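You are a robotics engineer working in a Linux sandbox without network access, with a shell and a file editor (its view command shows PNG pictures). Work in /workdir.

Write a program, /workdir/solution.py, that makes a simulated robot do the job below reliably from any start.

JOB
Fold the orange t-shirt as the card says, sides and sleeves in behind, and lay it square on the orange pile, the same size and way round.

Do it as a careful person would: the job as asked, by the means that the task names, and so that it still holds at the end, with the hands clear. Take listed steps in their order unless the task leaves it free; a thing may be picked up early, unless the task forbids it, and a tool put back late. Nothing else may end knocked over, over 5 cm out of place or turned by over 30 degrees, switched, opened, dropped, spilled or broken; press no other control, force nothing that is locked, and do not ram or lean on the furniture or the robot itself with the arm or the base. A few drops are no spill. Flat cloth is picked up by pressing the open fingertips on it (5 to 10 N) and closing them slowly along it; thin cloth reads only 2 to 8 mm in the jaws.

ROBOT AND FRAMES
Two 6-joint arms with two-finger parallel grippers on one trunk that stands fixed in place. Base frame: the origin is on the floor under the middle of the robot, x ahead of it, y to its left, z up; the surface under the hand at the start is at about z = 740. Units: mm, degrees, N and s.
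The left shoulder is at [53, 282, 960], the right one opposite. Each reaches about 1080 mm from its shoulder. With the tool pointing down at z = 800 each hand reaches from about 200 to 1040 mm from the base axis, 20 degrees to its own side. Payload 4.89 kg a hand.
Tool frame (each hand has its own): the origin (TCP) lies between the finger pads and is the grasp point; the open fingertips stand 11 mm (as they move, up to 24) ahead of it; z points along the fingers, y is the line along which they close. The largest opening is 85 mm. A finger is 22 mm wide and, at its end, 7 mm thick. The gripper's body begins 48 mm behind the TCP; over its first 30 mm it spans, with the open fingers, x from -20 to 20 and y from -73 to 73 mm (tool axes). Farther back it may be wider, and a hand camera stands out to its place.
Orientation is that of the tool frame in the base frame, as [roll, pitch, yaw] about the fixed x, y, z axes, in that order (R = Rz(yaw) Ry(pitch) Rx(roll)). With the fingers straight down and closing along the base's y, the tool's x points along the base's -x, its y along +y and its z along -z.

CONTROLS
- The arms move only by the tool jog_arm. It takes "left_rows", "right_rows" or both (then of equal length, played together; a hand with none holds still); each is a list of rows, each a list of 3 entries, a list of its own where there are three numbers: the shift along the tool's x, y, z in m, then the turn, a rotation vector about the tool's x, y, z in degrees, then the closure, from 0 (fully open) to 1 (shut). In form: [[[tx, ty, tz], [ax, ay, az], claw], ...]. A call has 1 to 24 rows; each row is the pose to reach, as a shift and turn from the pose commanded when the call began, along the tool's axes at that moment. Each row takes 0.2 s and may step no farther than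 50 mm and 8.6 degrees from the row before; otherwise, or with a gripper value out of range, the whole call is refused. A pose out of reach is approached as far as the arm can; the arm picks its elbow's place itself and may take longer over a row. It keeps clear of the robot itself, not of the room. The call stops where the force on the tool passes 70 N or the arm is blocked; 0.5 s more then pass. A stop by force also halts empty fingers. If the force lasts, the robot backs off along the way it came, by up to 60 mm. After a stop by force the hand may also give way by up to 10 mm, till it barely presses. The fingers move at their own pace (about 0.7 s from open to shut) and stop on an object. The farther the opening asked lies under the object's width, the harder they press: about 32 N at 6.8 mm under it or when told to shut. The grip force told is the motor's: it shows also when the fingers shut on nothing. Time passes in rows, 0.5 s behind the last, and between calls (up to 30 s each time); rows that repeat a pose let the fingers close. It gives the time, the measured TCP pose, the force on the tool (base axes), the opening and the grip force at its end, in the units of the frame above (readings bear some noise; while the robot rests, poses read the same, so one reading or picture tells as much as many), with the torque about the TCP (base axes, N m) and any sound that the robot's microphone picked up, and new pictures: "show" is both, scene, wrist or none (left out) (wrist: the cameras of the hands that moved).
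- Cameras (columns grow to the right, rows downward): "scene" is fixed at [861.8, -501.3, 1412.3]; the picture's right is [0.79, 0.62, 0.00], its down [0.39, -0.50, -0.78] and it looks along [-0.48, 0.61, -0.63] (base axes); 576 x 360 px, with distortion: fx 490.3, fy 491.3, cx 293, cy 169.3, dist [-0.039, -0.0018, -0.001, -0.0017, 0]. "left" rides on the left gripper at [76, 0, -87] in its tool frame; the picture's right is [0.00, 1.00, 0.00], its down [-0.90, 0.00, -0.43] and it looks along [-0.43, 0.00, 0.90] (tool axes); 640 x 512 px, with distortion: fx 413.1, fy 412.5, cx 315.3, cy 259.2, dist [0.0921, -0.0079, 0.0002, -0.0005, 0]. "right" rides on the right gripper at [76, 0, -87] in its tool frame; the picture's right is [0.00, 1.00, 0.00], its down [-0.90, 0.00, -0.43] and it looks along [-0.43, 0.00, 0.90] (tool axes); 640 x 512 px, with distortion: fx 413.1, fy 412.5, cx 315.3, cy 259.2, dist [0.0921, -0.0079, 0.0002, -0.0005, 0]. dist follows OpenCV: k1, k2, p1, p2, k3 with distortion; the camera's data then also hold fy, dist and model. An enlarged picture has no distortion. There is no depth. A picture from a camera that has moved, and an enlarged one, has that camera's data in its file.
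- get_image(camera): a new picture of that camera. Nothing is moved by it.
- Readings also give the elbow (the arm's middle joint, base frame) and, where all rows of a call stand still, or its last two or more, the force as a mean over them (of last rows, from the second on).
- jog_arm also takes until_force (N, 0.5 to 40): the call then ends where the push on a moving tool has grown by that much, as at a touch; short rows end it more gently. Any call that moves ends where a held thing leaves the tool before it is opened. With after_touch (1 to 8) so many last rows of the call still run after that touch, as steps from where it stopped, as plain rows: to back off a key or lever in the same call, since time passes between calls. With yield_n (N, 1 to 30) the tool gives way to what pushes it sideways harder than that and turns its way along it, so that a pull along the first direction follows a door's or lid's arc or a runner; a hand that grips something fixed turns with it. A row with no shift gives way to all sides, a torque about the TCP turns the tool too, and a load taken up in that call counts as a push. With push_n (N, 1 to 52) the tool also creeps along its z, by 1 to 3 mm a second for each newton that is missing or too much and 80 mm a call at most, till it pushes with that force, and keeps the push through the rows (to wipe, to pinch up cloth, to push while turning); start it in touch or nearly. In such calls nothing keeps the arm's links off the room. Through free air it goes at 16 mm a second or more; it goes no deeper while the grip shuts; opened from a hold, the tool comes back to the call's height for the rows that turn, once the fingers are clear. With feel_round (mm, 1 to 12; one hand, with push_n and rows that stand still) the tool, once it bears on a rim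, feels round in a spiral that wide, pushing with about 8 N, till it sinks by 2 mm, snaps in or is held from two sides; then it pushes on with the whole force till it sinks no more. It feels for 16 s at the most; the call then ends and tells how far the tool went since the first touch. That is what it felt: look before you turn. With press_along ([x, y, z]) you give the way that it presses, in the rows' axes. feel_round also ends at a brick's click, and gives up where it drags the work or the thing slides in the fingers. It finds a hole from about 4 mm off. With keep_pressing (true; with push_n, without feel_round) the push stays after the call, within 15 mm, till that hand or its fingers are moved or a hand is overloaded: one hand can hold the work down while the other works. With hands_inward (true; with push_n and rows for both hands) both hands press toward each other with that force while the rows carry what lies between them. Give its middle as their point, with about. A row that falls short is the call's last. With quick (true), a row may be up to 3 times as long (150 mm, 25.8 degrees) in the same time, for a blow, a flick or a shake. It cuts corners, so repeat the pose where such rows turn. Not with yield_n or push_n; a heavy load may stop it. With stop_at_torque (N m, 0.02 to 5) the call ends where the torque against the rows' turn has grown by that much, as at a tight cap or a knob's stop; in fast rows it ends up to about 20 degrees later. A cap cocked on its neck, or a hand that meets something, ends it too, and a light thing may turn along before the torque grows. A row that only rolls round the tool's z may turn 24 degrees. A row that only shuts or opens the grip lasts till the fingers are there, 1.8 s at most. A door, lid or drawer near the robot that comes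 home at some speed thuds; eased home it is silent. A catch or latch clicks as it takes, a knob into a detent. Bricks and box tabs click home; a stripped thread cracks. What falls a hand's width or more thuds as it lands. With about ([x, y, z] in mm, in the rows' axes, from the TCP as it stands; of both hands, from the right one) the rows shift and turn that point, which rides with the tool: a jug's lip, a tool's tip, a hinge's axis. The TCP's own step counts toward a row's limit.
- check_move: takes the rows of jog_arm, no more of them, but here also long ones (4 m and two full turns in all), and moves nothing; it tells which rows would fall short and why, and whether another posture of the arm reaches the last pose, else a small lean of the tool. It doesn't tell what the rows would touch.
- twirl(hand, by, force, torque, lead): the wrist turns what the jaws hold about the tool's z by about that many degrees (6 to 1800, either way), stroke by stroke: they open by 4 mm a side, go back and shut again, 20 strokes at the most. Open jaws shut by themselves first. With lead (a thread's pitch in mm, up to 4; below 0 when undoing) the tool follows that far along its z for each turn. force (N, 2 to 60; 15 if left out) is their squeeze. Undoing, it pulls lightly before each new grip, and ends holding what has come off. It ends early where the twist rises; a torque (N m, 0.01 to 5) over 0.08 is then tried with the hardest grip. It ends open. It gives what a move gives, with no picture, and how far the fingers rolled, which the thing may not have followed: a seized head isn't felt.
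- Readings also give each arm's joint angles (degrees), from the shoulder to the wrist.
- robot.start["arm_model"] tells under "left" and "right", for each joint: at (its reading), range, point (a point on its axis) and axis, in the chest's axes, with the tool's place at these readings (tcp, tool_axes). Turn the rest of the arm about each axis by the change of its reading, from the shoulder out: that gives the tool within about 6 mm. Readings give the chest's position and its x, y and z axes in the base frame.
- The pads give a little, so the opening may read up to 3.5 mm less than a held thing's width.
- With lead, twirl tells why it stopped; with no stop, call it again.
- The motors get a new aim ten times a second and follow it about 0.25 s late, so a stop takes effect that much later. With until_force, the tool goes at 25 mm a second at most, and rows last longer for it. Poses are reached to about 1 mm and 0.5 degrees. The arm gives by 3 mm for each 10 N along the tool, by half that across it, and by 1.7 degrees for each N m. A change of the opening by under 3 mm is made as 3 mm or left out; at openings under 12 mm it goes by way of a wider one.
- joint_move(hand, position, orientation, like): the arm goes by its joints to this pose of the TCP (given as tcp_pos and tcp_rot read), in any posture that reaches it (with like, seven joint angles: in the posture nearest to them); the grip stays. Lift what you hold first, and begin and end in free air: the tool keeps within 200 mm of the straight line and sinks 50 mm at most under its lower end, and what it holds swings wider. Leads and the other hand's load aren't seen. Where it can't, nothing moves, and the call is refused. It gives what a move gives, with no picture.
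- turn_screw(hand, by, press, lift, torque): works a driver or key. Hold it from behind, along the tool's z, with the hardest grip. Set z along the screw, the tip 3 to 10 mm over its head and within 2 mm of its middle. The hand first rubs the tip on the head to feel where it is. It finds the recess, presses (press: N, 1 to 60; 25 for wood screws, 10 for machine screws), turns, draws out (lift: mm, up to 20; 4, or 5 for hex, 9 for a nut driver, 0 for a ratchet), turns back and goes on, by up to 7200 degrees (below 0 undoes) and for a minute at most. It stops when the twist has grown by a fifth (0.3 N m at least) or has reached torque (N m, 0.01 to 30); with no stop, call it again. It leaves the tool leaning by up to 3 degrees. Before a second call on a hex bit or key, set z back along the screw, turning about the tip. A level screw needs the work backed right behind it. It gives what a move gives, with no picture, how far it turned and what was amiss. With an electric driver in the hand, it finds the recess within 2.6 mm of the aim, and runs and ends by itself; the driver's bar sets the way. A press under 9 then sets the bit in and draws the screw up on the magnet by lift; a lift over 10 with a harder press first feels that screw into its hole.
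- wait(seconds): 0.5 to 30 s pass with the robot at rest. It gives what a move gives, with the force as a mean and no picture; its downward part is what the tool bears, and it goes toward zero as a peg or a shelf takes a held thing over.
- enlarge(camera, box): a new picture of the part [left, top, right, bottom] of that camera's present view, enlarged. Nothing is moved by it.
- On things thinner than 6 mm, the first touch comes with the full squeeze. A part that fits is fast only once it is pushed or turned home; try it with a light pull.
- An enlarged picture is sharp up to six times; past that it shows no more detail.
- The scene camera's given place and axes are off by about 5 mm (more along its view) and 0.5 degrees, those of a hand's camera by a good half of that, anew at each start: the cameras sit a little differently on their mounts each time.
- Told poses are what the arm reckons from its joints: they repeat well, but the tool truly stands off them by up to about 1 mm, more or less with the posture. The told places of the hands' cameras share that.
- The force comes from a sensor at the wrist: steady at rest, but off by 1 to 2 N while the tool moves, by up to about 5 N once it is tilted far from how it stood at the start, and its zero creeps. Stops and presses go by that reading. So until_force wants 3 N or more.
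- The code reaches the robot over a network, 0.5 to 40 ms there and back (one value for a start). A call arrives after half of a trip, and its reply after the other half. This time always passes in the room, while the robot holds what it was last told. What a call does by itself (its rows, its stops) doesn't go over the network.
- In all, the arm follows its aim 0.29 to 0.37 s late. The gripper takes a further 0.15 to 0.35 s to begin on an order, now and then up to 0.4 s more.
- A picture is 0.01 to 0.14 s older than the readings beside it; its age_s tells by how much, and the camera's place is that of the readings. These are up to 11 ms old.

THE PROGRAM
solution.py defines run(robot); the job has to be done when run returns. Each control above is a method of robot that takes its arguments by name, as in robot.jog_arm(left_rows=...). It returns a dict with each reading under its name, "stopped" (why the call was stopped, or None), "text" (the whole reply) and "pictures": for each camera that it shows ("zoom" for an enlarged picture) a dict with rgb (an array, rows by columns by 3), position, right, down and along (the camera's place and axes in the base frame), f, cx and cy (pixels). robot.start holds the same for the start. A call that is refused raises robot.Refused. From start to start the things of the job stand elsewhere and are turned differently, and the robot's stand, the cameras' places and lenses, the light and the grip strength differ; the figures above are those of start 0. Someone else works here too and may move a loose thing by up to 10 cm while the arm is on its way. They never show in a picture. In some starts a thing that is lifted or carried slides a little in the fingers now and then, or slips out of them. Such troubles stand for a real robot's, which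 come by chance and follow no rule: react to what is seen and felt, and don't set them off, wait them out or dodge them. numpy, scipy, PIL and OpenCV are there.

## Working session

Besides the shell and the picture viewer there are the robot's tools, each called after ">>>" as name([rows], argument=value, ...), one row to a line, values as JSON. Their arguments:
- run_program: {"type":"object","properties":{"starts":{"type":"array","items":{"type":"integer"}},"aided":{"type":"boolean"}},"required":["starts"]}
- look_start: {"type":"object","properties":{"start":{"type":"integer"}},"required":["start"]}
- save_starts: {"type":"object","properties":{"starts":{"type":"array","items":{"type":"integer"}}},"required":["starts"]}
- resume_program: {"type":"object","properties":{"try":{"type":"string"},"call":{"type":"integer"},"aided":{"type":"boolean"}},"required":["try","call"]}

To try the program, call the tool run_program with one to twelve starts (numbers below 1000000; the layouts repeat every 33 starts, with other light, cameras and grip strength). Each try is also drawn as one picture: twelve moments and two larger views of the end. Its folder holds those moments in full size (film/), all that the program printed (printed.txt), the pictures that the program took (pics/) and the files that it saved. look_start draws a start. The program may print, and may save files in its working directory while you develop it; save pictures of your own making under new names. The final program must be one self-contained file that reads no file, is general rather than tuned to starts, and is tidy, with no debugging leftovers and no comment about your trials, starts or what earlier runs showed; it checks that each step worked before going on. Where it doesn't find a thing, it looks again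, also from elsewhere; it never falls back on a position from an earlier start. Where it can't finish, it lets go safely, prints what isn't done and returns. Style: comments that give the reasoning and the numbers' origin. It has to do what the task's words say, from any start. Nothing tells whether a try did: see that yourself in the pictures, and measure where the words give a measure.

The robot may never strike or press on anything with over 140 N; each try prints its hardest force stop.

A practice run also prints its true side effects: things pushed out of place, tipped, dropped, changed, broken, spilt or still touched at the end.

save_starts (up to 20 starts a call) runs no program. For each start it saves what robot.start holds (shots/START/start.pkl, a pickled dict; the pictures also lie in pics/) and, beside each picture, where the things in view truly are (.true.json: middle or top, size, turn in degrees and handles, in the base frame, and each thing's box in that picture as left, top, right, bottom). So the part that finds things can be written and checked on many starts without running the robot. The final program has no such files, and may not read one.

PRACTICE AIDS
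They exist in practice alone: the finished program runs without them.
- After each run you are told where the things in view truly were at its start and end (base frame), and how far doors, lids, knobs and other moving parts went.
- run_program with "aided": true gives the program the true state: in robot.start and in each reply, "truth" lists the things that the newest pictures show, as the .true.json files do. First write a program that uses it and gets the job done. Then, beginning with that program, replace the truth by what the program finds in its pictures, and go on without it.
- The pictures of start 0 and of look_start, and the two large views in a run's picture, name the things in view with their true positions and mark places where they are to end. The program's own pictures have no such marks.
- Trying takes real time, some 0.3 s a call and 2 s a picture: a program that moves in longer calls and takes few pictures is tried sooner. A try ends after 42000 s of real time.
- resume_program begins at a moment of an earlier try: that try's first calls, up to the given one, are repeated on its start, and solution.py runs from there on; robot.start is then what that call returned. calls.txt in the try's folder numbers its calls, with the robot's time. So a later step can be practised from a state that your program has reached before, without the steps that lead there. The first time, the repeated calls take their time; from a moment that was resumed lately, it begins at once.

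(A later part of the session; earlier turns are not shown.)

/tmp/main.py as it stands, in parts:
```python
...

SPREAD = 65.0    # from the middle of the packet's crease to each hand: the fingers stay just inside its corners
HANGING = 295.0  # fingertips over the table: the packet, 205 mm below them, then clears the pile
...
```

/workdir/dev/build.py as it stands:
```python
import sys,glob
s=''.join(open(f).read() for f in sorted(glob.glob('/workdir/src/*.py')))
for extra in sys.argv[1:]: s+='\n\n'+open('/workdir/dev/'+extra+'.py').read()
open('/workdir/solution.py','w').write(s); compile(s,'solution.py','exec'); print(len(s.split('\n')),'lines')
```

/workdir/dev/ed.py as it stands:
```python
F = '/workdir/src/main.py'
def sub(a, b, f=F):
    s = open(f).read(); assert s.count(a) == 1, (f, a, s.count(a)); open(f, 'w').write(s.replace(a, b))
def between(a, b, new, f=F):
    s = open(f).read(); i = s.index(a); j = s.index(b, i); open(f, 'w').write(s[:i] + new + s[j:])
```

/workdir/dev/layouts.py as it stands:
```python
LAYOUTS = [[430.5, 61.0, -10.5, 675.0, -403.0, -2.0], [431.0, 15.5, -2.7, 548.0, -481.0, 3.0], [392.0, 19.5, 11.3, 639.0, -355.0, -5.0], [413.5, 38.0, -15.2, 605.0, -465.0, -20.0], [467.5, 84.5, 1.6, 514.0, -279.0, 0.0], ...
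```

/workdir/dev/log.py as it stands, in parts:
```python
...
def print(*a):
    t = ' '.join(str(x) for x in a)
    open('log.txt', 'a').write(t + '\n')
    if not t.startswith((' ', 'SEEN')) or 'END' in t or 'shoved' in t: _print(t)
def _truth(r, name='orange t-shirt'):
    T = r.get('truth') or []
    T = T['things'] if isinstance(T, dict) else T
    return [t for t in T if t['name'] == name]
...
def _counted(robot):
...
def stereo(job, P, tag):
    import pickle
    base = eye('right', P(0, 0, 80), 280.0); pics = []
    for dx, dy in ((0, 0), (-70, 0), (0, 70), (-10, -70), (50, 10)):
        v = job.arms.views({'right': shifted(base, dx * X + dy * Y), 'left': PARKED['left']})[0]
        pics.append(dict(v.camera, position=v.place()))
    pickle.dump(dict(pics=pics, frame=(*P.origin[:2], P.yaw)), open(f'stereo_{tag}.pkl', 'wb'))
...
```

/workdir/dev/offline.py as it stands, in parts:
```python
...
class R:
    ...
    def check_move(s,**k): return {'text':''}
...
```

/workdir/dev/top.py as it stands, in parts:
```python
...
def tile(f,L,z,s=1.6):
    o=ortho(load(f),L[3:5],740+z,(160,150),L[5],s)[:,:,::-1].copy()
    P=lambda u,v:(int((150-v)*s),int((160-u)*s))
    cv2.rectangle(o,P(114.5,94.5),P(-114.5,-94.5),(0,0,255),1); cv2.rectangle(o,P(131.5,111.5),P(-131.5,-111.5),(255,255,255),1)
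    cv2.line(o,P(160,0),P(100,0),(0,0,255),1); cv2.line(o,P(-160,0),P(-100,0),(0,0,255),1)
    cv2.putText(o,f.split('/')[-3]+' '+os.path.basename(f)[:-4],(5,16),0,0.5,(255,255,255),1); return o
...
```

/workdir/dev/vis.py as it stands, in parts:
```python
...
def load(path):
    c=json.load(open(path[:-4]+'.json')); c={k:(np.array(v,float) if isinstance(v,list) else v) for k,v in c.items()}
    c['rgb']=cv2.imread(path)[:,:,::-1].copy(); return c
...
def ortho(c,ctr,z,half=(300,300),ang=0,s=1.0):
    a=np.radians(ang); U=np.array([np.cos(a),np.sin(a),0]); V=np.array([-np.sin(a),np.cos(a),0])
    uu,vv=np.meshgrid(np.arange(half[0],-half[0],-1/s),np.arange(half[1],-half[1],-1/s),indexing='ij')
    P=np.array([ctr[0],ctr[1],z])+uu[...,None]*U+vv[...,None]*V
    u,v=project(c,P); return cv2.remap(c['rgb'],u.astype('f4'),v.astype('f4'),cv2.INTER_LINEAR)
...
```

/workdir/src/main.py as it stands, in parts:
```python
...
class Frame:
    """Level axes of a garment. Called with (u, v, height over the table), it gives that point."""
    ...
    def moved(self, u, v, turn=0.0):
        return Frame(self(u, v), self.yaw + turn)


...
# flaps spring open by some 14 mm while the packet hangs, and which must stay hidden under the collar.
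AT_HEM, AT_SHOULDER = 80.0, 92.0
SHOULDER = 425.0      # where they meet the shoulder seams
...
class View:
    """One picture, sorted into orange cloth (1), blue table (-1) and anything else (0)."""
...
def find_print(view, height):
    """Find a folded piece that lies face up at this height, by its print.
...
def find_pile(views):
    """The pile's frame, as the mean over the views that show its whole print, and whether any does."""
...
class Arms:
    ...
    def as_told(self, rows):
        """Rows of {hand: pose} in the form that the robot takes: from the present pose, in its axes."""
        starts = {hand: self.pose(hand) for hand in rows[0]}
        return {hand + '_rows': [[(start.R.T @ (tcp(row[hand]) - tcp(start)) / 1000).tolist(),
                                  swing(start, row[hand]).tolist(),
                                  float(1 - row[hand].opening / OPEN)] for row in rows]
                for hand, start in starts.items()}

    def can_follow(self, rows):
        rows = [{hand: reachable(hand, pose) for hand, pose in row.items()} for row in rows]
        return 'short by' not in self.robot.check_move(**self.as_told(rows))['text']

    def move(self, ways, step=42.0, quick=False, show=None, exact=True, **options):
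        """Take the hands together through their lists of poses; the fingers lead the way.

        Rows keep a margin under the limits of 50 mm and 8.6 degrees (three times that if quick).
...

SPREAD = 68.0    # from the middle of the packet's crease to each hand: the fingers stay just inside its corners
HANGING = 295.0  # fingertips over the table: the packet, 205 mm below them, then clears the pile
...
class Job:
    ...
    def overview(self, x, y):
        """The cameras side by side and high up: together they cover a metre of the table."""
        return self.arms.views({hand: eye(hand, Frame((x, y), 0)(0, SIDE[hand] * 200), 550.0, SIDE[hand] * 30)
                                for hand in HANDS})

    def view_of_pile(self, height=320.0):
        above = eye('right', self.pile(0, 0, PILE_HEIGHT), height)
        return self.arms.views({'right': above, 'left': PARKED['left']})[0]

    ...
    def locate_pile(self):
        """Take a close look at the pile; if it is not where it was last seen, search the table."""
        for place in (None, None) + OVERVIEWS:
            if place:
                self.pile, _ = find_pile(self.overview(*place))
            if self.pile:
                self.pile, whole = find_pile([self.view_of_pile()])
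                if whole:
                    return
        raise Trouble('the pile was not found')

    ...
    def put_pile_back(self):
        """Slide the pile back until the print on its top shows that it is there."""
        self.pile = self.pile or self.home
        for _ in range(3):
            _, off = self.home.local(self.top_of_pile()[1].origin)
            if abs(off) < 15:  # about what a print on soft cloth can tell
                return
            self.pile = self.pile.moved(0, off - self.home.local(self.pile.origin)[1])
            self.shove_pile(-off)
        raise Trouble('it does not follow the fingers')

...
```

>>> run_program(starts=[182,185,173,171,161,190], aided=true)

```text
start 182: the program ran to its end; ended at 171 s after 68 calls; force stops 0; side effects: none; picture: runs/060_start182/film.png
truly, at the start (base frame, mm): orange t-shirt middle [608.0, -47.0, 742.0], its own corners (two of the hem, then the upper outer ends) [[372.0, -208.0, 742.0], [381.0, 125.0, 742.0], [730.0, 202.0, 743.0], [716.0, -302.0, 743.0]], the middle of its top edge [811.0, -52.0, 742.0], 100% lying open; folded orange t-shirt middle [531.0, -477.0, 792.0], turned -70.0 degrees; folded orange t-shirt middle [535.0, -473.0, 771.0], turned -69.0 degrees; folded orange t-shirt middle [532.0, -478.0, 750.0], turned -71.0 degrees
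truly, at the end (base frame, mm): orange t-shirt middle [522.0, -482.0, 813.0], its own corners (two of the hem, then the upper outer ends) [[594.0, -418.0, 810.0], [612.0, -485.0, 811.0], [552.0, -420.0, 816.0], [582.0, -512.0, 813.0]], the middle of its top edge [635.0, -448.0, 804.0], 29% lying open; folded orange t-shirt middle [531.0, -477.0, 792.0], turned -70.0 degrees; folded orange t-shirt middle [535.0, -473.0, 771.0], turned -69.0 degrees; folded orange t-shirt middle [532.0, -478.0, 750.0], turned -71.0 degrees
The shirt is folded; it lies 7 mm off the middle of the pile and juts out by 7 mm.
      END truth own [[79, 34, 70], [73, -35, 71], [39, 46, 76], [36, -50, 73]] neck [108, -8, 64] corners [[88, -104, 65], [105, 83, 71], [-106, 89, 80], [-111, -77, 72]] top 90.0

start 185: the program ran to its end; ended at 172 s after 65 calls; force stops 0; side effects: none; picture: runs/060_start185/film.png
truly, at the start (base frame, mm): orange t-shirt middle [649.0, -61.0, 742.0], its own corners (two of the hem, then the upper outer ends) [[423.0, -235.0, 742.0], [413.0, 98.0, 742.0], [756.0, 195.0, 744.0], [772.0, -310.0, 743.0]], the middle of its top edge [852.0, -55.0, 742.0], 100% lying open; folded orange t-shirt middle [606.0, -448.0, 792.0], turned -74.0 degrees; folded orange t-shirt middle [610.0, -440.0, 771.0], turned -72.0 degrees
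truly, at the end (base frame, mm): orange t-shirt middle [598.0, -448.0, 814.0], its own corners (two of the hem, then the upper outer ends) [[670.0, -398.0, 815.0], [690.0, -464.0, 810.0], [631.0, -383.0, 821.0], [659.0, -479.0, 812.0]], the middle of its top edge [711.0, -414.0, 804.0], 28% lying open; folded orange t-shirt middle [606.0, -448.0, 792.0], turned -74.0 degrees; folded orange t-shirt middle [610.0, -440.0, 771.0], turned -72.0 degrees; folded orange t-shirt middle [607.0, -446.0, 750.0], turned -75.0 degrees
The shirt is folded; it lies 1 mm off the middle of the pile and juts out by 3 mm.
      END truth own [[75, 30, 75], [76, -39, 70], [42, 56, 81], [42, -44, 72]] neck [110, 4, 64] corners [[105, -86, 71], [107, 85, 71], [-106, 80, 73], [-109, -81, 81]] top 91.0

start 173: the program ran to its end; ended at 180 s after 65 calls; force stops 0; side effects: none; picture: runs/060_start173/film.png
truly, at the start (base frame, mm): orange t-shirt middle [603.0, 50.0, 742.0], its own corners (two of the hem, then the upper outer ends) [[434.0, -180.0, 742.0], [331.0, 136.0, 742.0], [634.0, 325.0, 743.0], [790.0, -154.0, 743.0]], the middle of its top edge [796.0, 113.0, 742.0], 100% lying open; folded orange t-shirt middle [611.0, -407.0, 792.0], turned -118.0 degrees; folded orange t-shirt middle [616.0, -401.0, 771.0], turned -117.0 degrees; folded orange t-shirt middle [608.0, -404.0, 750.0], turned -119.0 degrees
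truly, at the end (base frame, mm): orange t-shirt middle [603.0, -405.0, 814.0], its own corners (two of the hem, then the upper outer ends) [[690.0, -421.0, 808.0], [662.0, -473.0, 807.0], [676.0, -387.0, 819.0], [613.0, -471.0, 813.0]], the middle of its top edge [713.0, -461.0, 804.0], 29% lying open; folded orange t-shirt middle [611.0, -407.0, 792.0], turned -118.0 degrees; folded orange t-shirt middle [616.0, -401.0, 771.0], turned -117.0 degrees; folded orange t-shirt middle [608.0, -404.0, 750.0], turned -119.0 degrees
The shirt is folded; it lies 4 mm off the middle of the pile and juts out by 5 mm.
      END truth own [[76, 25, 68], [76, -34, 67], [48, 48, 79], [32, -56, 73]] neck [115, 0, 64] corners [[105, 90, 67], [-111, 80, 76], [-111, -82, 72], [111, -90, 74]] top 90.0

start 171: the program ran to its end; ended at 189 s after 75 calls; force stops 0; side effects: none; picture: runs/060_start171/film.png
truly, at the start (base frame, mm): orange t-shirt middle [621.0, -25.0, 742.0], its own corners (two of the hem, then the upper outer ends) [[400.0, -205.0, 742.0], [380.0, 128.0, 742.0], [721.0, 234.0, 743.0], [751.0, -270.0, 743.0]], the middle of its top edge [824.0, -13.0, 742.0], 100% lying open; folded orange t-shirt middle [703.0, -498.0, 792.0], turned -63.0 degrees; folded orange t-shirt middle [705.0, -496.0, 771.0], turned -62.0 degrees; folded orange t-shirt middle [703.0, -504.0, 750.0], turned -65.0 degrees
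truly, at the end (base frame, mm): orange t-shirt middle [697.0, -501.0, 814.0], its own corners (two of the hem, then the upper outer ends) [[761.0, -426.0, 805.0], [789.0, -501.0, 807.0], [715.0, -432.0, 825.0], [766.0, -521.0, 819.0]], the middle of its top edge [806.0, -454.0, 803.0], 28% lying open; folded orange t-shirt middle [699.0, -500.0, 792.0], turned -63.0 degrees; folded orange t-shirt middle [701.0, -497.0, 771.0], turned -62.0 degrees; folded orange t-shirt middle [699.0, -503.0, 750.0], turned -64.0 degrees
   shoved 50 t 92.9 call 36 l: w 85.2 g 0.2 F [-0.3, 0.1, -0.1] r: w 85.2 g 0.1 F [0.1, -1.7, -1.2]
The shirt is folded; it lies 6 mm off the middle of the pile and juts out by 3 mm.
   shoved -41.11613144847679 t 178.3 call 68 l: w 85.2 g 0.1 F [0.4, -0.3, 0.6] r: w 85.2 g 0.1 F [-0.8, 0.1, 0.2]
      END truth own [[89, 38, 65], [80, -42, 67], [45, 53, 85], [50, -49, 79]] neck [116, -8, 63] corners [[108, -88, 69], [116, 81, 74], [-98, 83, 81], [-107, -81, 81]] top 91.0

start 161: the program ran to its end; ended at 176 s after 66 calls; force stops 0; side effects: none; picture: runs/060_start161/film.png
truly, at the start (base frame, mm): orange t-shirt middle [606.0, 179.0, 742.0], its own corners (two of the hem, then the upper outer ends) [[410.0, -28.0, 742.0], [347.0, 299.0, 742.0], [672.0, 448.0, 743.0], [766.0, -47.0, 743.0]], the middle of its top edge [805.0, 217.0, 742.0], 100% lying open; folded orange t-shirt middle [521.0, -348.0, 792.0], turned -66.0 degrees; folded orange t-shirt middle [523.0, -346.0, 771.0], turned -65.0 degrees; folded orange t-shirt middle [521.0, -352.0, 750.0], turned -67.0 degrees
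truly, at the end (base frame, mm): orange t-shirt middle [512.0, -352.0, 814.0], its own corners (two of the hem, then the upper outer ends) [[575.0, -288.0, 807.0], [604.0, -355.0, 809.0], [539.0, -285.0, 823.0], [583.0, -374.0, 818.0]], the middle of its top edge [622.0, -308.0, 804.0], 28% lying open; folded orange t-shirt middle [521.0, -348.0, 792.0], turned -66.0 degrees; folded orange t-shirt middle [523.0, -346.0, 771.0], turned -65.0 degrees; folded orange t-shirt middle [521.0, -352.0, 750.0], turned -67.0 degrees
The shirt is folded; it lies 2 mm off the middle of the pile and juts out by 4 mm.
      END truth own [[74, 33, 67], [73, -40, 69], [42, 50, 83], [46, -49, 78]] neck [109, -5, 64] corners [[98, -92, 68], [101, 94, 67], [-108, 83, 72], [-111, -81, 82]] top 92.0

start 190: the program ran to its end; ended at 180 s after 64 calls; force stops 0; side effects: none; picture: runs/060_start190/film.png
truly, at the start (base frame, mm): orange t-shirt middle [750.0, 114.0, 742.0], its own corners (two of the hem, then the upper outer ends) [[543.0, -82.0, 742.0], [499.0, 248.0, 742.0], [831.0, 379.0, 743.0], [897.0, -121.0, 743.0]], the middle of its top edge [951.0, 140.0, 742.0], 100% lying open; folded orange t-shirt middle [711.0, -395.0, 792.0], turned -71.0 degrees; folded orange t-shirt middle [715.0, -390.0, 771.0], turned -70.0 degrees; folded orange t-shirt middle [712.0, -396.0, 750.0], turned -72.0 degrees
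truly, at the end (base frame, mm): orange t-shirt middle [703.0, -397.0, 814.0], its own corners (two of the hem, then the upper outer ends) [[777.0, -343.0, 807.0], [787.0, -395.0, 806.0], [727.0, -333.0, 821.0], [759.0, -435.0, 816.0]], the middle of its top edge [817.0, -366.0, 804.0], 28% lying open; folded orange t-shirt middle [711.0, -395.0, 792.0], turned -71.0 degrees; folded orange t-shirt middle [715.0, -390.0, 771.0], turned -70.0 degrees; folded orange t-shirt middle [712.0, -396.0, 750.0], turned -72.0 degrees
The shirt is folded; it lies 5 mm off the middle of the pile and juts out by 2 mm.
      END truth own [[79, 28, 67], [72, -25, 66], [35, 53, 81], [32, -53, 76]] neck [110, -7, 64] corners [[105, -85, 74], [108, 83, 69], [-104, 85, 80], [-111, -78, 70]] top 90.0
```

```bash
cd /workdir; python3 dev/stereo.py 060; python3 dev/corr.py 060
```

```text
060_start161 z | len 232 wid 189 med 178 low 169 out 6/5 yaw -1.1 v0 -0 | u -119..112 v -95..92 out L4 R6 fill 0.89 median 86 p90 90 max 92
060_start171 z | len 227 wid 186 med 177 low 169 out 5/5 yaw -1.1 v0 -2 | u -110..116 v -95..90 out L3 R5 fill 0.91 median 82 p90 87 max 90
060_start173 z | len 235 wid 183 med 177 low 168 out 3/3 yaw -0.5 v0 -4 | u -116..118 v -95..87 out L2 R3 fill 0.92 median 84 p90 87 max 89
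060_start182 z | len 230 wid 191 med 182 low 175 out 4/5 yaw -2.7 v0 -4 | u -119..110 v -101..89 out L2 R7 fill 0.91 median 85 p90 89 max 92
060_start185 z | len 231 wid 185 med 177 low 163 out 4/4 yaw 0.3 v0 2 | u -117..113 v -90..94 out L4 R4 fill 0.90 median 84 p90 88 max 90
060_start190 z | len 230 wid 186 med 181 low 175 out 3/3 yaw -2.0 v0 -0 | u -115..114 v -94..92 out L3 R4 fill 0.92 median 85 p90 89 max 91
060 161 [ 520 -349   24] st (0.0, 0.0) bes 90 | slv 42 46 hem 33 -40 | W 186 164 shear 3 3 v 1.0 1.0 u 109 -109.5 top 92 w 6.6 7.4 5.9 6.2
060 171 [ 679 -458   29] st (-7.5, 5.0) bes 90 | slv 45 50 hem 38 -42 | W 169 164 shear 8 9 v -3.5 1.0 u 116 -102.5 top 91 w 7.6 8.4 5.2 7.2
060 173 [ 609 -409  -28] st (-7.5, 2.5) bes 300 | slv 48 32 hem 25 -34 | W 180 162 shear -6 0 v 0.0 -1.0 u 115 -111.0 top 90 w 7.2 7.2 6.5 6.8
060 182 [ 531 -478   20] st (0.0, 0.0) bes 90 | slv 39 36 hem 34 -35 | W 187 166 shear 17 5 v -10.5 6.0 u 108 -108.5 top 90 w 8.4 7.2 7.2 6.4
060 185 [ 605 -448   16] st (0.0, 0.0) bes 90 | slv 42 42 hem 30 -39 | W 171 161 shear 2 3 v -0.5 -0.5 u 110 -107.5 top 91 w 6.8 8.1 4.7 7.3
060 190 [ 711 -395   19] st (0.0, 0.0) bes 90 | slv 35 32 hem 28 -25 | W 168 163 shear 3 7 v -1.0 3.5 u 110 -107.5 top 90 w 7.6 7.6 6.7 7.3
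```

View /workdir/dev/v.png

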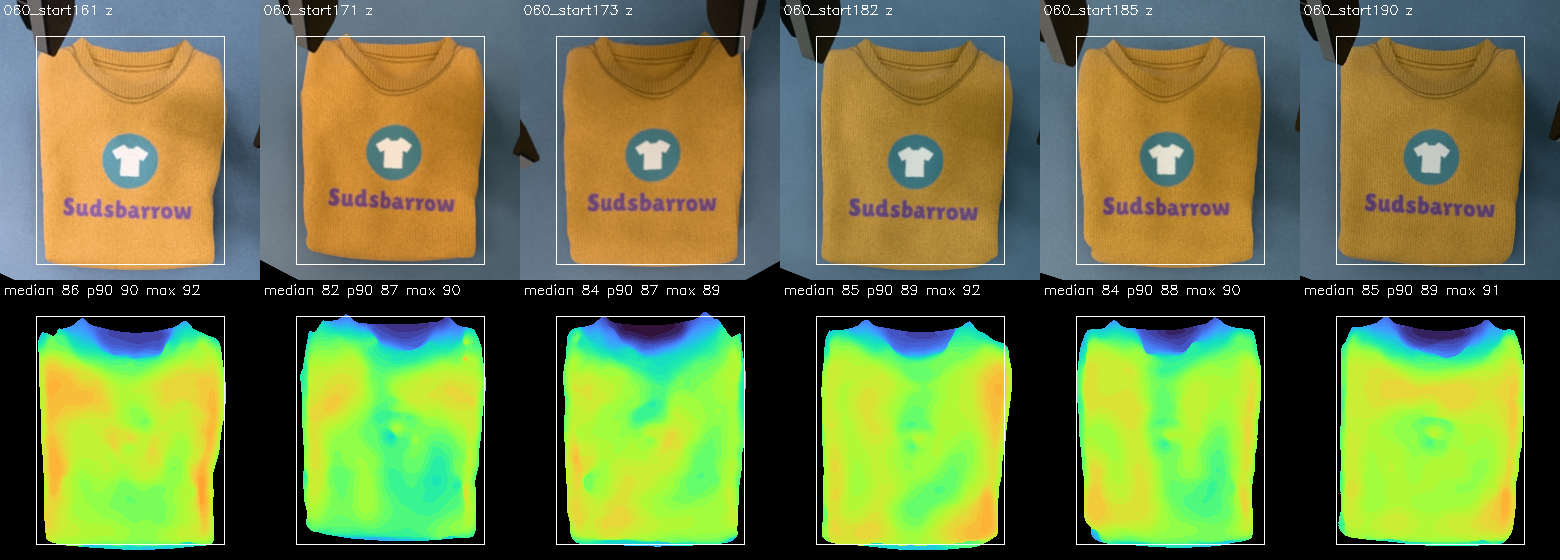

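```bash
cd /workdir && PYTHONPATH=dev python3 - <<'E'
from ed import *
sub('AT_HEM, AT_SHOULDER = 80.0, 92.0','AT_HEM, AT_SHOULDER = 79.0, 91.0')
sub('SPREAD = 68.0 ','SPREAD = 65.0 ')
sub('''        return 'short by' not in self.robot.check_move(**self.as_told(rows))['text']
''','''        try:
            return 'short by' not in self.robot.check_move(**self.as_told(rows))['text']
        except self.robot.Refused:
            return False
''')
sub('''                self.pile, _ = find_pile(self.overview(*place))
            if self.pile:
                self.pile, whole = find_pile([self.view_of_pile()])
                if whole:
''','''                self.pile = find_pile(self.overview(*place))[0] or self.pile
            if self.pile:
                pile, whole = find_pile([self.view_of_pile()])
                self.pile = pile or self.pile
                if whole:
''')
sub('''        self.pile = self.pile or self.home
''','')
E
awk 'length>120{print FILENAME": "FNR}' src/main.py; python3 dev/build.py && cmp src/main.py solution.py && md5sum solution.py; grep -nE "open\(|truth|pickle|start[0-9 ]+[0-9]|trial|debug" solution.py
```

```text
1043 lines
2c70a46473bc79423a045187374ce29c  solution.py
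```

>>> run_program(starts=[1007,2014,3021,4028,5035,6042,7049,8056,9063,10070,11087,12084])

```text
start 1007: the program ran to its end; ended at 164 s after 63 calls; force stops 0; side effects: none; picture: runs/061_start1007/film.png
truly, at the start (base frame, mm): orange t-shirt middle [608.0, -47.0, 742.0], its own corners (two of the hem, then the upper outer ends) [[372.0, -208.0, 742.0], [381.0, 125.0, 742.0], [730.0, 202.0, 743.0], [716.0, -302.0, 743.0]], the middle of its top edge [811.0, -52.0, 742.0], 100% lying open; folded orange t-shirt middle [531.0, -477.0, 792.0], turned -70.0 degrees; folded orange t-shirt middle [535.0, -473.0, 771.0], turned -69.0 degrees; folded orange t-shirt middle [532.0, -478.0, 750.0], turned -71.0 degrees
truly, at the end (base frame, mm): orange t-shirt middle [519.0, -480.0, 813.0], its own corners (two of the hem, then the upper outer ends) [[591.0, -409.0, 808.0], [618.0, -492.0, 806.0], [559.0, -419.0, 817.0], [594.0, -505.0, 813.0]], the middle of its top edge [627.0, -433.0, 804.0], 29% lying open; folded orange t-shirt middle [531.0, -477.0, 792.0], turned -70.0 degrees; folded orange t-shirt middle [535.0, -473.0, 771.0], turned -69.0 degrees; folded orange t-shirt middle [532.0, -478.0, 750.0], turned -71.0 degrees
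The shirt is folded; it lies 7 mm off the middle of the pile and juts out by 7 mm.

start 2014: the program ran to its end; ended at 162 s after 58 calls; force stops 0; side effects: none; picture: runs/061_start2014/film.png
truly, at the start (base frame, mm): orange t-shirt middle [662.0, 5.0, 742.0], its own corners (two of the hem, then the upper outer ends) [[423.0, -151.0, 742.0], [439.0, 182.0, 742.0], [789.0, 251.0, 743.0], [765.0, -253.0, 743.0]], the middle of its top edge [865.0, -5.0, 742.0], 100% lying open; folded orange t-shirt middle [548.0, -481.0, 792.0], turned -87.0 degrees; folded orange t-shirt middle [555.0, -472.0, 771.0], turned -85.0 degrees; folded orange t-shirt middle [550.0, -481.0, 750.0], turned -88.0 degrees
truly, at the end (base frame, mm): orange t-shirt middle [543.0, -478.0, 813.0], its own corners (two of the hem, then the upper outer ends) [[637.0, -437.0, 811.0], [635.0, -505.0, 808.0], [591.0, -425.0, 818.0], [597.0, -524.0, 813.0]], the middle of its top edge [660.0, -473.0, 803.0], 28% lying open; folded orange t-shirt middle [548.0, -481.0, 792.0], turned -87.0 degrees; folded orange t-shirt middle [555.0, -472.0, 771.0], turned -85.0 degrees; folded orange t-shirt middle [550.0, -481.0, 750.0], turned -88.0 degrees
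The shirt is folded; it lies 2 mm off the middle of the pile and juts out by 2 mm.

start 3021: the program ran to its end; ended at 162 s after 58 calls; force stops 0; side effects: none; picture: runs/061_start3021/film.png
truly, at the start (base frame, mm): orange t-shirt middle [730.0, 92.0, 742.0], its own corners (two of the hem, then the upper outer ends) [[505.0, -84.0, 742.0], [492.0, 249.0, 742.0], [835.0, 349.0, 743.0], [855.0, -155.0, 743.0]], the middle of its top edge [933.0, 100.0, 742.0], 100% lying open; folded orange t-shirt middle [599.0, -353.0, 792.0], turned -95.0 degrees; folded orange t-shirt middle [605.0, -352.0, 771.0], turned -94.0 degrees; folded orange t-shirt middle [599.0, -360.0, 750.0], turned -97.0 degrees
truly, at the end (base frame, mm): orange t-shirt middle [595.0, -349.0, 813.0], its own corners (two of the hem, then the upper outer ends) [[689.0, -334.0, 807.0], [677.0, -398.0, 809.0], [648.0, -299.0, 819.0], [641.0, -403.0, 812.0]], the middle of its top edge [713.0, -361.0, 803.0], 28% lying open; folded orange t-shirt middle [599.0, -353.0, 792.0], turned -95.0 degrees; folded orange t-shirt middle [605.0, -352.0, 771.0], turned -94.0 degrees
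The shirt is folded; it lies 2 mm off the middle of the pile and juts out by 1 mm.

start 4028: the program ran to its end; ended at 160 s after 58 calls; force stops 0; side effects: none; picture: runs/061_start4028/film.png
truly, at the start (base frame, mm): orange t-shirt middle [619.0, 65.0, 742.0], its own corners (two of the hem, then the upper outer ends) [[425.0, -144.0, 742.0], [359.0, 183.0, 742.0], [682.0, 335.0, 743.0], [781.0, -160.0, 743.0]], the middle of its top edge [818.0, 105.0, 742.0], 100% lying open; folded orange t-shirt middle [639.0, -355.0, 792.0], turned -95.0 degrees; folded orange t-shirt middle [645.0, -353.0, 771.0], turned -93.0 degrees; folded orange t-shirt middle [639.0, -361.0, 750.0], turned -96.0 degrees
truly, at the end (base frame, mm): orange t-shirt middle [637.0, -354.0, 814.0], its own corners (two of the hem, then the upper outer ends) [[719.0, -318.0, 805.0], [712.0, -388.0, 814.0], [701.0, -312.0, 825.0], [685.0, -403.0, 812.0]], the middle of its top edge [753.0, -357.0, 804.0], 28% lying open; folded orange t-shirt middle [639.0, -355.0, 792.0], turned -95.0 degrees; folded orange t-shirt middle [645.0, -353.0, 771.0], turned -93.0 degrees; folded orange t-shirt middle [639.0, -361.0, 750.0], turned -96.0 degrees
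The shirt is folded; it lies 7 mm off the middle of the pile and juts out by 2 mm.

start 5035: the program ran to its end; ended at 176 s after 64 calls; force stops 0; side effects: none; picture: runs/061_start5035/film.png
truly, at the start (base frame, mm): orange t-shirt middle [650.0, -61.0, 742.0], its own corners (two of the hem, then the upper outer ends) [[461.0, -274.0, 742.0], [387.0, 51.0, 742.0], [707.0, 211.0, 743.0], [817.0, -282.0, 743.0]], the middle of its top edge [848.0, -16.0, 742.0], 100% lying open; folded orange t-shirt middle [547.0, -443.0, 792.0], turned -113.0 degrees; folded orange t-shirt middle [552.0, -440.0, 771.0], turned -111.0 degrees; folded orange t-shirt middle [544.0, -442.0, 750.0], turned -114.0 degrees
truly, at the end (base frame, mm): orange t-shirt middle [539.0, -439.0, 814.0], its own corners (two of the hem, then the upper outer ends) [[638.0, -440.0, 807.0], [594.0, -486.0, 814.0], [610.0, -407.0, 827.0], [570.0, -506.0, 814.0]], the middle of its top edge [653.0, -476.0, 804.0], 28% lying open; folded orange t-shirt middle [547.0, -443.0, 792.0], turned -113.0 degrees; folded orange t-shirt middle [552.0, -440.0, 771.0], turned -111.0 degrees; folded orange t-shirt middle [544.0, -442.0, 750.0], turned -114.0 degrees
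The shirt is folded; it lies 3 mm off the middle of the pile and juts out by 4 mm.

start 6042: the program ran to its end; ended at 161 s after 58 calls; force stops 0; side effects: none; picture: runs/061_start6042/film.png
truly, at the start (base frame, mm): orange t-shirt middle [637.0, -23.0, 742.0], its own corners (two of the hem, then the upper outer ends) [[370.0, -123.0, 742.0], [457.0, 199.0, 742.0], [814.0, 191.0, 743.0], [682.0, -296.0, 743.0]], the middle of its top edge [833.0, -76.0, 742.0], 100% lying open; folded orange t-shirt middle [605.0, -465.0, 792.0], turned -110.0 degrees; folded orange t-shirt middle [610.0, -463.0, 771.0], turned -108.0 degrees
truly, at the end (base frame, mm): orange t-shirt middle [599.0, -461.0, 813.0], its own corners (two of the hem, then the upper outer ends) [[701.0, -450.0, 807.0], [673.0, -520.0, 808.0], [656.0, -440.0, 815.0], [627.0, -529.0, 813.0]], the middle of its top edge [710.0, -504.0, 804.0], 29% lying open; folded orange t-shirt middle [605.0, -465.0, 792.0], turned -110.0 degrees; folded orange t-shirt middle [610.0, -463.0, 771.0], turned -108.0 degrees
The shirt is folded; it lies 1 mm off the middle of the pile and juts out by 1 mm.

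start 7049: the program ran to its end; ended at 163 s after 58 calls; force stops 0; side effects: none; picture: runs/061_start7049/film.png
truly, at the start (base frame, mm): orange t-shirt middle [649.0, -61.0, 742.0], its own corners (two of the hem, then the upper outer ends) [[423.0, -235.0, 742.0], [413.0, 98.0, 742.0], [756.0, 195.0, 744.0], [772.0, -310.0, 743.0]], the middle of its top edge [852.0, -55.0, 742.0], 100% lying open; folded orange t-shirt middle [606.0, -448.0, 792.0], turned -74.0 degrees; folded orange t-shirt middle [610.0, -440.0, 771.0], turned -72.0 degrees; folded orange t-shirt middle [607.0, -446.0, 750.0], turned -75.0 degrees
truly, at the end (base frame, mm): orange t-shirt middle [605.0, -448.0, 813.0], its own corners (two of the hem, then the upper outer ends) [[684.0, -398.0, 806.0], [691.0, -465.0, 810.0], [637.0, -381.0, 823.0], [672.0, -478.0, 817.0]], the middle of its top edge [720.0, -416.0, 799.0], 28% lying open; folded orange t-shirt middle [606.0, -448.0, 792.0], turned -74.0 degrees; folded orange t-shirt middle [610.0, -440.0, 771.0], turned -72.0 degrees; folded orange t-shirt middle [607.0, -446.0, 750.0], turned -75.0 degrees
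The shirt is folded; it lies 8 mm off the middle of the pile and juts out by 0 mm.

start 8056: the program ran to its end; ended at 159 s after 58 calls; force stops 0; side effects: none; picture: runs/061_start8056/film.png
truly, at the start (base frame, mm): orange t-shirt middle [699.0, 91.0, 742.0], its own corners (two of the hem, then the upper outer ends) [[472.0, -82.0, 742.0], [463.0, 251.0, 742.0], [807.0, 346.0, 743.0], [821.0, -158.0, 743.0]], the middle of its top edge [902.0, 97.0, 742.0], 100% lying open; folded orange t-shirt middle [514.0, -279.0, 792.0], turned -90.0 degrees; folded orange t-shirt middle [522.0, -273.0, 771.0], turned -89.0 degrees; folded orange t-shirt middle [514.0, -282.0, 750.0], turned -91.0 degrees
truly, at the end (base frame, mm): orange t-shirt middle [510.0, -282.0, 813.0], its own corners (two of the hem, then the upper outer ends) [[600.0, -238.0, 806.0], [590.0, -304.0, 813.0], [563.0, -233.0, 817.0], [564.0, -330.0, 816.0]], the middle of its top edge [630.0, -296.0, 802.0], 29% lying open; folded orange t-shirt middle [514.0, -279.0, 792.0], turned -90.0 degrees; folded orange t-shirt middle [522.0, -273.0, 771.0], turned -89.0 degrees; folded orange t-shirt middle [514.0, -282.0, 750.0], turned -91.0 degrees
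The shirt is folded; it lies 12 mm off the middle of the pile and juts out by 4 mm.

start 9063: the program ran to its end; ended at 163 s after 58 calls; force stops 0; side effects: none; picture: runs/061_start9063/film.png
truly, at the start (base frame, mm): orange t-shirt middle [561.0, 130.0, 742.0], its own corners (two of the hem, then the upper outer ends) [[367.0, -79.0, 742.0], [301.0, 247.0, 742.0], [623.0, 400.0, 743.0], [724.0, -94.0, 743.0]], the middle of its top edge [760.0, 171.0, 742.0], 100% lying open; folded orange t-shirt middle [523.0, -271.0, 792.0], turned -73.0 degrees; folded orange t-shirt middle [527.0, -264.0, 771.0], turned -72.0 degrees; folded orange t-shirt middle [524.0, -270.0, 750.0], turned -74.0 degrees
truly, at the end (base frame, mm): orange t-shirt middle [523.0, -274.0, 815.0], its own corners (two of the hem, then the upper outer ends) [[601.0, -227.0, 807.0], [611.0, -284.0, 806.0], [556.0, -209.0, 826.0], [573.0, -318.0, 820.0]], the middle of its top edge [635.0, -238.0, 802.0], 28% lying open; folded orange t-shirt middle [523.0, -271.0, 792.0], turned -73.0 degrees; folded orange t-shirt middle [527.0, -264.0, 771.0], turned -72.0 degrees; folded orange t-shirt middle [524.0, -270.0, 750.0], turned -74.0 degrees
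The shirt is folded; it lies 9 mm off the middle of the pile and juts out by 3 mm.

start 10070: the program ran to its end; ended at 181 s after 69 calls; force stops 0; side effects: none; picture: runs/061_start10070/film.png
truly, at the start (base frame, mm): orange t-shirt middle [520.0, -61.0, 742.0], its own corners (two of the hem, then the upper outer ends) [[283.0, -219.0, 742.0], [295.0, 114.0, 742.0], [644.0, 187.0, 743.0], [626.0, -318.0, 743.0]], the middle of its top edge [723.0, -69.0, 742.0], 100% lying open; folded orange t-shirt middle [521.0, -560.0, 792.0], turned -115.0 degrees; folded orange t-shirt middle [526.0, -555.0, 771.0], turned -114.0 degrees; folded orange t-shirt middle [518.0, -557.0, 750.0], turned -117.0 degrees
truly, at the end (base frame, mm): orange t-shirt middle [518.0, -560.0, 814.0], its own corners (two of the hem, then the upper outer ends) [[616.0, -566.0, 811.0], [572.0, -630.0, 812.0], [586.0, -534.0, 821.0], [541.0, -622.0, 819.0]], the middle of its top edge [622.0, -616.0, 801.0], 28% lying open; folded orange t-shirt middle [520.0, -561.0, 792.0], turned -115.0 degrees; folded orange t-shirt middle [525.0, -555.0, 771.0], turned -114.0 degrees; folded orange t-shirt middle [519.0, -554.0, 750.0], turned -117.0 degrees
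The shirt is folded; it lies 6 mm off the middle of the pile and juts out by 0 mm.

start 11087: the program ran to its end; ended at 198 s after 75 calls; force stops 0; side effects: none; picture: runs/061_start11087/film.png
truly, at the start (base frame, mm): orange t-shirt middle [717.0, -91.0, 742.0], its own corners (two of the hem, then the upper outer ends) [[496.0, -271.0, 742.0], [476.0, 62.0, 742.0], [817.0, 168.0, 743.0], [847.0, -336.0, 743.0]], the middle of its top edge [920.0, -79.0, 742.0], 100% lying open; folded orange t-shirt middle [805.0, -470.0, 792.0], turned -71.0 degrees; folded orange t-shirt middle [809.0, -465.0, 771.0], turned -70.0 degrees
truly, at the end (base frame, mm): orange t-shirt middle [797.0, -472.0, 813.0], its own corners (two of the hem, then the upper outer ends) [[878.0, -403.0, 807.0], [893.0, -479.0, 811.0], [839.0, -411.0, 820.0], [857.0, -499.0, 819.0]], the middle of its top edge [906.0, -431.0, 804.0], 28% lying open; folded orange t-shirt middle [807.0, -465.0, 771.0], turned -70.0 degrees; folded orange t-shirt middle [804.0, -469.0, 750.0], turned -72.0 degrees
The shirt is folded; it lies 1 mm off the middle of the pile and juts out by 3 mm.

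start 12084: the program ran to its end; ended at 186 s after 69 calls; force stops 0; side effects: none; picture: runs/061_start12084/film.png
truly, at the start (base frame, mm): orange t-shirt middle [621.0, -25.0, 742.0], its own corners (two of the hem, then the upper outer ends) [[400.0, -205.0, 742.0], [380.0, 128.0, 742.0], [721.0, 234.0, 743.0], [751.0, -270.0, 743.0]], the middle of its top edge [824.0, -13.0, 742.0], 100% lying open; folded orange t-shirt middle [703.0, -498.0, 792.0], turned -63.0 degrees; folded orange t-shirt middle [705.0, -496.0, 771.0], turned -62.0 degrees
truly, at the end (base frame, mm): orange t-shirt middle [693.0, -501.0, 813.0], its own corners (two of the hem, then the upper outer ends) [[759.0, -434.0, 808.0], [789.0, -495.0, 807.0], [730.0, -437.0, 818.0], [757.0, -527.0, 812.0]], the middle of its top edge [799.0, -446.0, 804.0], 29% lying open; folded orange t-shirt middle [701.0, -496.0, 771.0], turned -62.0 degrees
The shirt is folded; it lies 2 mm off the middle of the pile and juts out by 2 mm.
```

```bash
cd /workdir && cp solution.py dev/final_061.py && cat dev/top.py dev/vis.py | head -60; ls runs/061_start1007 runs/061_start1007/pics | tail -30; tail -3 runs/061_start1007/calls.txt
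```

```text
import sys,glob,os; sys.path.insert(0,'/workdir/dev')
from vis import *
from layouts import LAYOUTS
def tile(f,L,z,s=1.6):
    o=ortho(load(f),L[3:5],740+z,(160,150),L[5],s)[:,:,::-1].copy()
    P=lambda u,v:(int((150-v)*s),int((160-u)*s))
    cv2.rectangle(o,P(114.5,94.5),P(-114.5,-94.5),(0,0,255),1); cv2.rectangle(o,P(131.5,111.5),P(-131.5,-111.5),(255,255,255),1)
    cv2.line(o,P(160,0),P(100,0),(0,0,255),1); cv2.line(o,P(-160,0),P(-100,0),(0,0,255),1)
    cv2.putText(o,f.split('/')[-3]+' '+os.path.basename(f)[:-4],(5,16),0,0.5,(255,255,255),1); return o
if __name__=='__main__':
    T=[]
    for a in sys.argv[1:]:
        run,pic,z=a.split(':'); d=glob.glob(f'/workdir/runs/{run}*')[0]; k=int(d.split('start')[-1])%33
        T.append(tile(f'{d}/pics/{pic}.png',LAYOUTS[k],float(z)))
    while len(T)%3: T.append(T[0]*0)
    cv2.imwrite('/workdir/dev/v.png',np.vstack([np.hstack(T[i:i+3]) for i in range(0,len(T),3)]))
import numpy as np, cv2, json, glob, sys, os
def load(path):
    c=json.load(open(path[:-4]+'.json')); c={k:(np.array(v,float) if isinstance(v,list) else v) for k,v in c.items()}
    c['rgb']=cv2.imread(path)[:,:,::-1].copy(); return c
def project(c,P):
    d=np.asarray(P,float)-c['position']; z=d@c['along']; x=d@c['right']/z; y=d@c['down']/z
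    k1,k2,p1,p2,k3=c.get('dist',[0]*5); r2=x*x+y*y; g=1+k1*r2+k2*r2*r2+k3*r2**3
    xd=x*g+2*p1*x*y+p2*(r2+2*x*x); yd=y*g+p1*(r2+2*y*y)+2*p2*x*y
    u=c['f']*xd+c['cx']; v=c.get('fy',c['f'])*yd+c['cy']; bad=(z<=0)|(r2>2)
    return np.where(bad,-1e4,u),np.where(bad,-1e4,v)
def ortho(c,ctr,z,half=(300,300),ang=0,s=1.0):
    a=np.radians(ang); U=np.array([np.cos(a),np.sin(a),0]); V=np.array([-np.sin(a),np.cos(a),0])
    uu,vv=np.meshgrid(np.arange(half[0],-half[0],-1/s),np.arange(half[1],-half[1],-1/s),indexing='ij')
    P=np.array([ctr[0],ctr[1],z])+uu[...,None]*U+vv[...,None]*V
    u,v=project(c,P); return cv2.remap(c['rgb'],u.astype('f4'),v.astype('f4'),cv2.INTER_LINEAR)
def sheet(fs,out='/workdir/dev/v.png',cols=3,w=640,flip=True):
    ims=[]
    for f in fs:
        im=cv2.imread(f)
        if flip and 'scene' not in f and 'film' not in f: im=im[::-1,::-1]
        h=int(w*0.8); sc=min(w/im.shape[1],h/im.shape[0]); im=cv2.resize(im,None,fx=sc,fy=sc,interpolation=cv2.INTER_AREA)
        o=np.zeros((h,w,3),'u1'); o[:im.shape[0],:im.shape[1]]=im[:h,:w]
        cv2.putText(o,os.path.basename(f)[:-4],(5,18),0,0.6,(255,255,255),2); ims.append(o)
    while len(ims)%cols: ims.append(ims[0]*0)
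    cv2.imwrite(out,np.vstack([np.hstack(ims[i:i+cols]) for i in range(0,len(ims),cols)]))
if __name__=='__main__':
    run=sorted(glob.glob('/workdir/runs/*'))[-1] if sys.argv[1]=='last' else glob.glob('/workdir/runs/'+sys.argv[1]+'*')[0]
    fs=[f for f in sorted(glob.glob(run+'/pics/*.png')) if not os.path.basename(f).startswith('000')]
    pat=sys.argv[2].split(',') if len(sys.argv)>2 else ['left','right','zoom']
    fs=[f for f in fs if any(p in os.path.basename(f) for p in pat)]
    cols=int(sys.argv[3]) if len(sys.argv)>3 else 3
    print(run,len(fs)); sheet(fs,cols=cols,w=min(640,1600//cols))
032_left.json
032_left.png
032_right.json
032_right.png
035_left.json
035_left.png
044_left.json
044_left.png
044_right.json
044_right.png
045_left.json
045_left.png
045_right.json
045_right.png
046_left.json
046_left.png
046_right.json
046_right.png
052_left.json
052_left.png
052_right.json
052_right.png
063_left.json
063_left.png
063_right.json
063_right.png
084_left.json
084_left.png
084_right.json
084_right.png
61 160.9 s jog_arm
62 161.7 s jog_arm
63 164.0 s jog_arm
```

```bash
cd /workdir && cat > dev/end2.py <<'E'
import sys,glob,os; sys.path.insert(0,'/workdir/dev')
from top import *
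T=[]; MOVED={11087:(-2,0),12084:(-4,0),10070:(-1,-1)}
for a in sys.argv[1:]:
  for d in sorted(glob.glob(f'/workdir/runs/{a}*'),key=lambda d:int(d.split('start')[-1])):
    n=int(d.split('start')[-1]); L=list(LAYOUTS[n%33]); dx,dy=MOVED.get(n,(0,0)); L[3]+=dx; L[4]+=dy
    r=sorted(glob.glob(d+'/pics/*_right.png'))[-1]
    col=ortho(load(r),L[3:5],740+76,(160,150),L[5],1.0).astype('f4'); warm=((col[...,0]-col[...,2])/(col[...,0]+col[...,2]+1)>0.2)&(col[...,0]>70)
    cs,_=cv2.findContours(warm.astype('u1'),cv2.RETR_EXTERNAL,cv2.CHAIN_APPROX_NONE); c=max(cs,key=cv2.contourArea)[:,0]; u,v=160-c[:,1],150-c[:,0]
    print(n,'layout',n%33,'size',np.ptp(u)+1,np.ptp(v)+1,'edges off',[int(round(e)) for e in (u.max()-114,-114-u.min(),v.max()-94,-94-v.min())])
    T.append(tile(r,L,76,1.2))
n=min(4,len(T))
while len(T)%n: T.append(T[0]*0)
cv2.imwrite('/workdir/dev/v.png',np.vstack([np.hstack(T[i:i+n]) for i in range(0,len(T),n)]))
E
python3 dev/end2.py 061
```

```text
1007 layout 17 size 240 195 edges off [2, 9, 6, 0]
2014 layout 1 size 225 186 edges off [-3, -1, -2, -1]
3021 layout 18 size 234 189 edges off [0, 5, -1, 1]
4028 layout 2 size 233 189 edges off [3, 1, 6, -6]
5035 layout 19 size 238 182 edges off [7, 2, -2, -5]
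6042 layout 3 size 233 192 edges off [3, 1, -1, 4]
7049 layout 20 size 231 187 edges off [3, -1, -5, 3]
8056 layout 4 size 234 188 edges off [3, 2, -5, 4]
9063 layout 21 size 236 190 edges off [9, -2, 1, 0]
10070 layout 5 size 229 190 edges off [-4, 4, -2, 3]
11087 layout 32 size 237 199 edges off [5, 3, 4, 6]
12084 layout 6 size 234 190 edges off [2, 3, 0, 1]
```

View /workdir/dev/v.png

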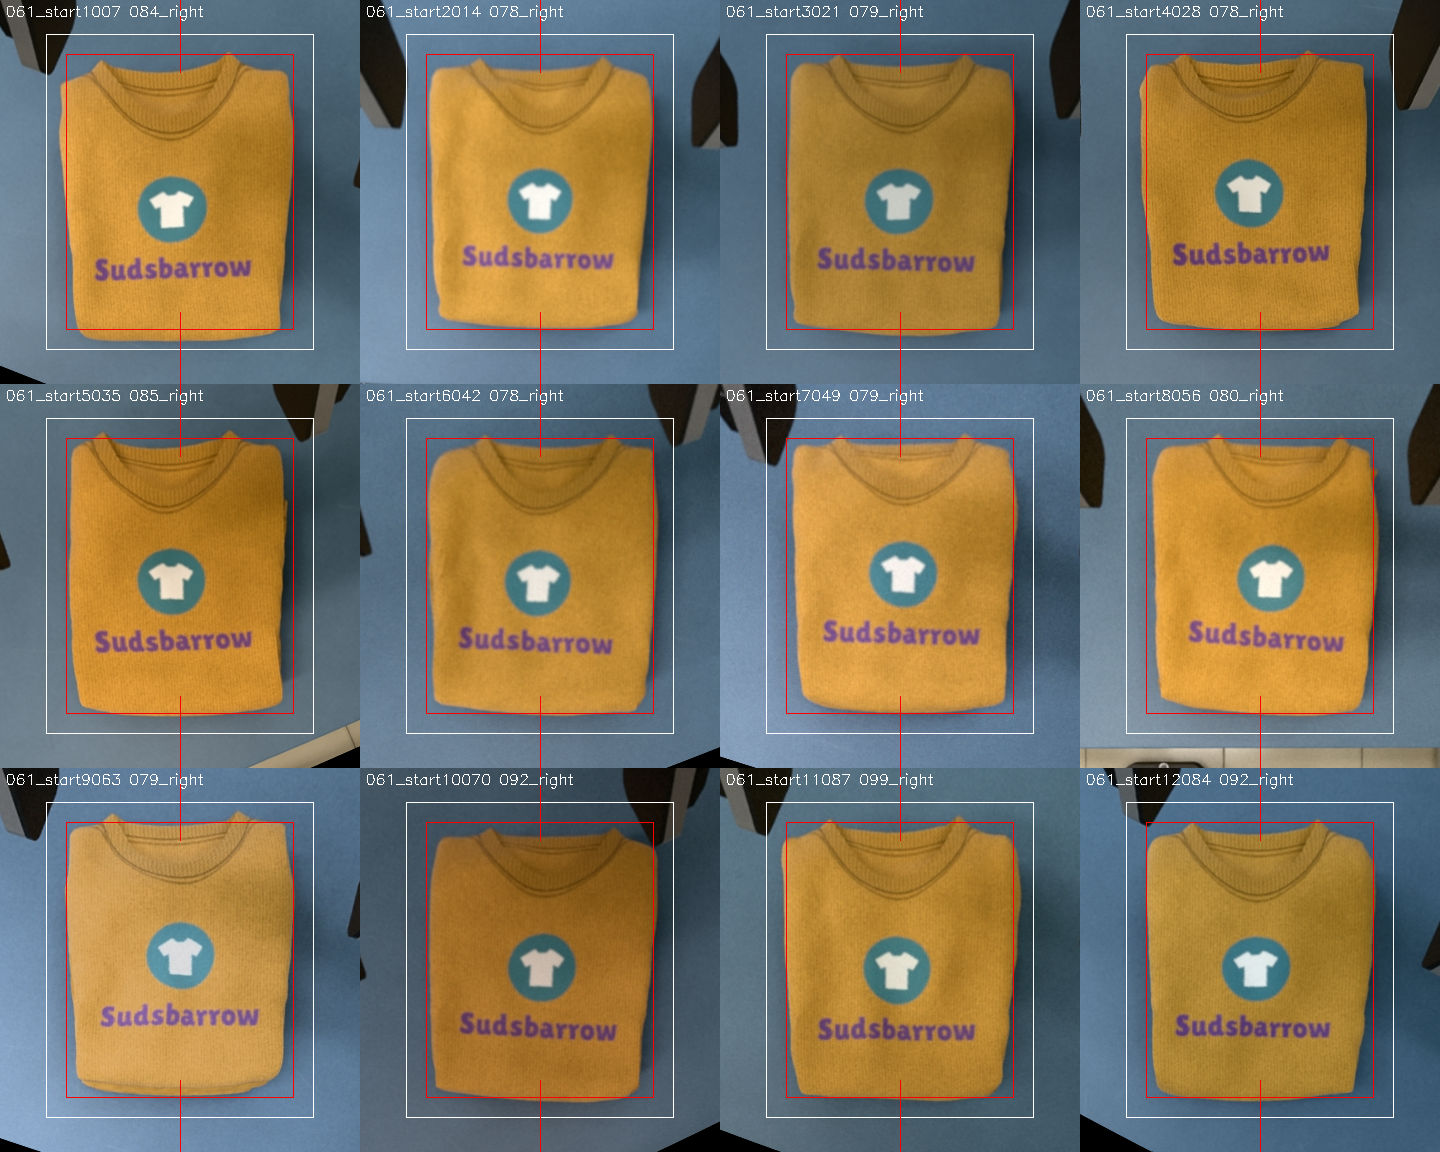

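```bash
cd /workdir && cat > dev/measure.py <<'E'
def run(robot):
    job = Job(_counted(robot)); t = _truth(robot.start)
    if not t: t = _truth(robot.get_image(camera='right'))
    t = t[0]; print('END top', t['top_z'], 'centre', t['centre'], 'neck', t['neck'])
    top, _ = find_print(View(robot.get_image(camera='right')['pictures']['right'], np.zeros(3)), 85)
    c = Frame(t['centre'], top.yaw).moved(6, 0)
    stereo(job, c, 'z')
E
python3 dev/build.py log measure
```

```text
1142 lines
```

>>> resume_program(try="061_start9063", call=58, aided=true)

```text
start 9063: the program ran to its end; ended at 170 s after 6 calls; force stops 0; side effects: none; picture: runs/062_start9063/film.png
truly, at the start (base frame, mm): orange t-shirt middle [561.0, 130.0, 742.0], its own corners (two of the hem, then the upper outer ends) [[367.0, -79.0, 742.0], [301.0, 247.0, 742.0], [623.0, 400.0, 743.0], [724.0, -94.0, 743.0]], the middle of its top edge [760.0, 171.0, 742.0], 100% lying open; folded orange t-shirt middle [523.0, -271.0, 792.0], turned -73.0 degrees; folded orange t-shirt middle [527.0, -264.0, 771.0], turned -72.0 degrees; folded orange t-shirt middle [524.0, -270.0, 750.0], turned -74.0 degrees
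truly, at the end (base frame, mm): orange t-shirt middle [523.0, -274.0, 815.0], its own corners (two of the hem, then the upper outer ends) [[601.0, -227.0, 807.0], [611.0, -284.0, 806.0], [556.0, -209.0, 826.0], [573.0, -318.0, 820.0]], the middle of its top edge [635.0, -238.0, 802.0], 28% lying open; folded orange t-shirt middle [523.0, -271.0, 792.0], turned -73.0 degrees; folded orange t-shirt middle [527.0, -264.0, 771.0], turned -72.0 degrees; folded orange t-shirt middle [524.0, -270.0, 750.0], turned -74.0 degrees
END top 833.0 centre [523.0, -274.0, 815.0] neck [635.0, -238.0, 802.0]
```

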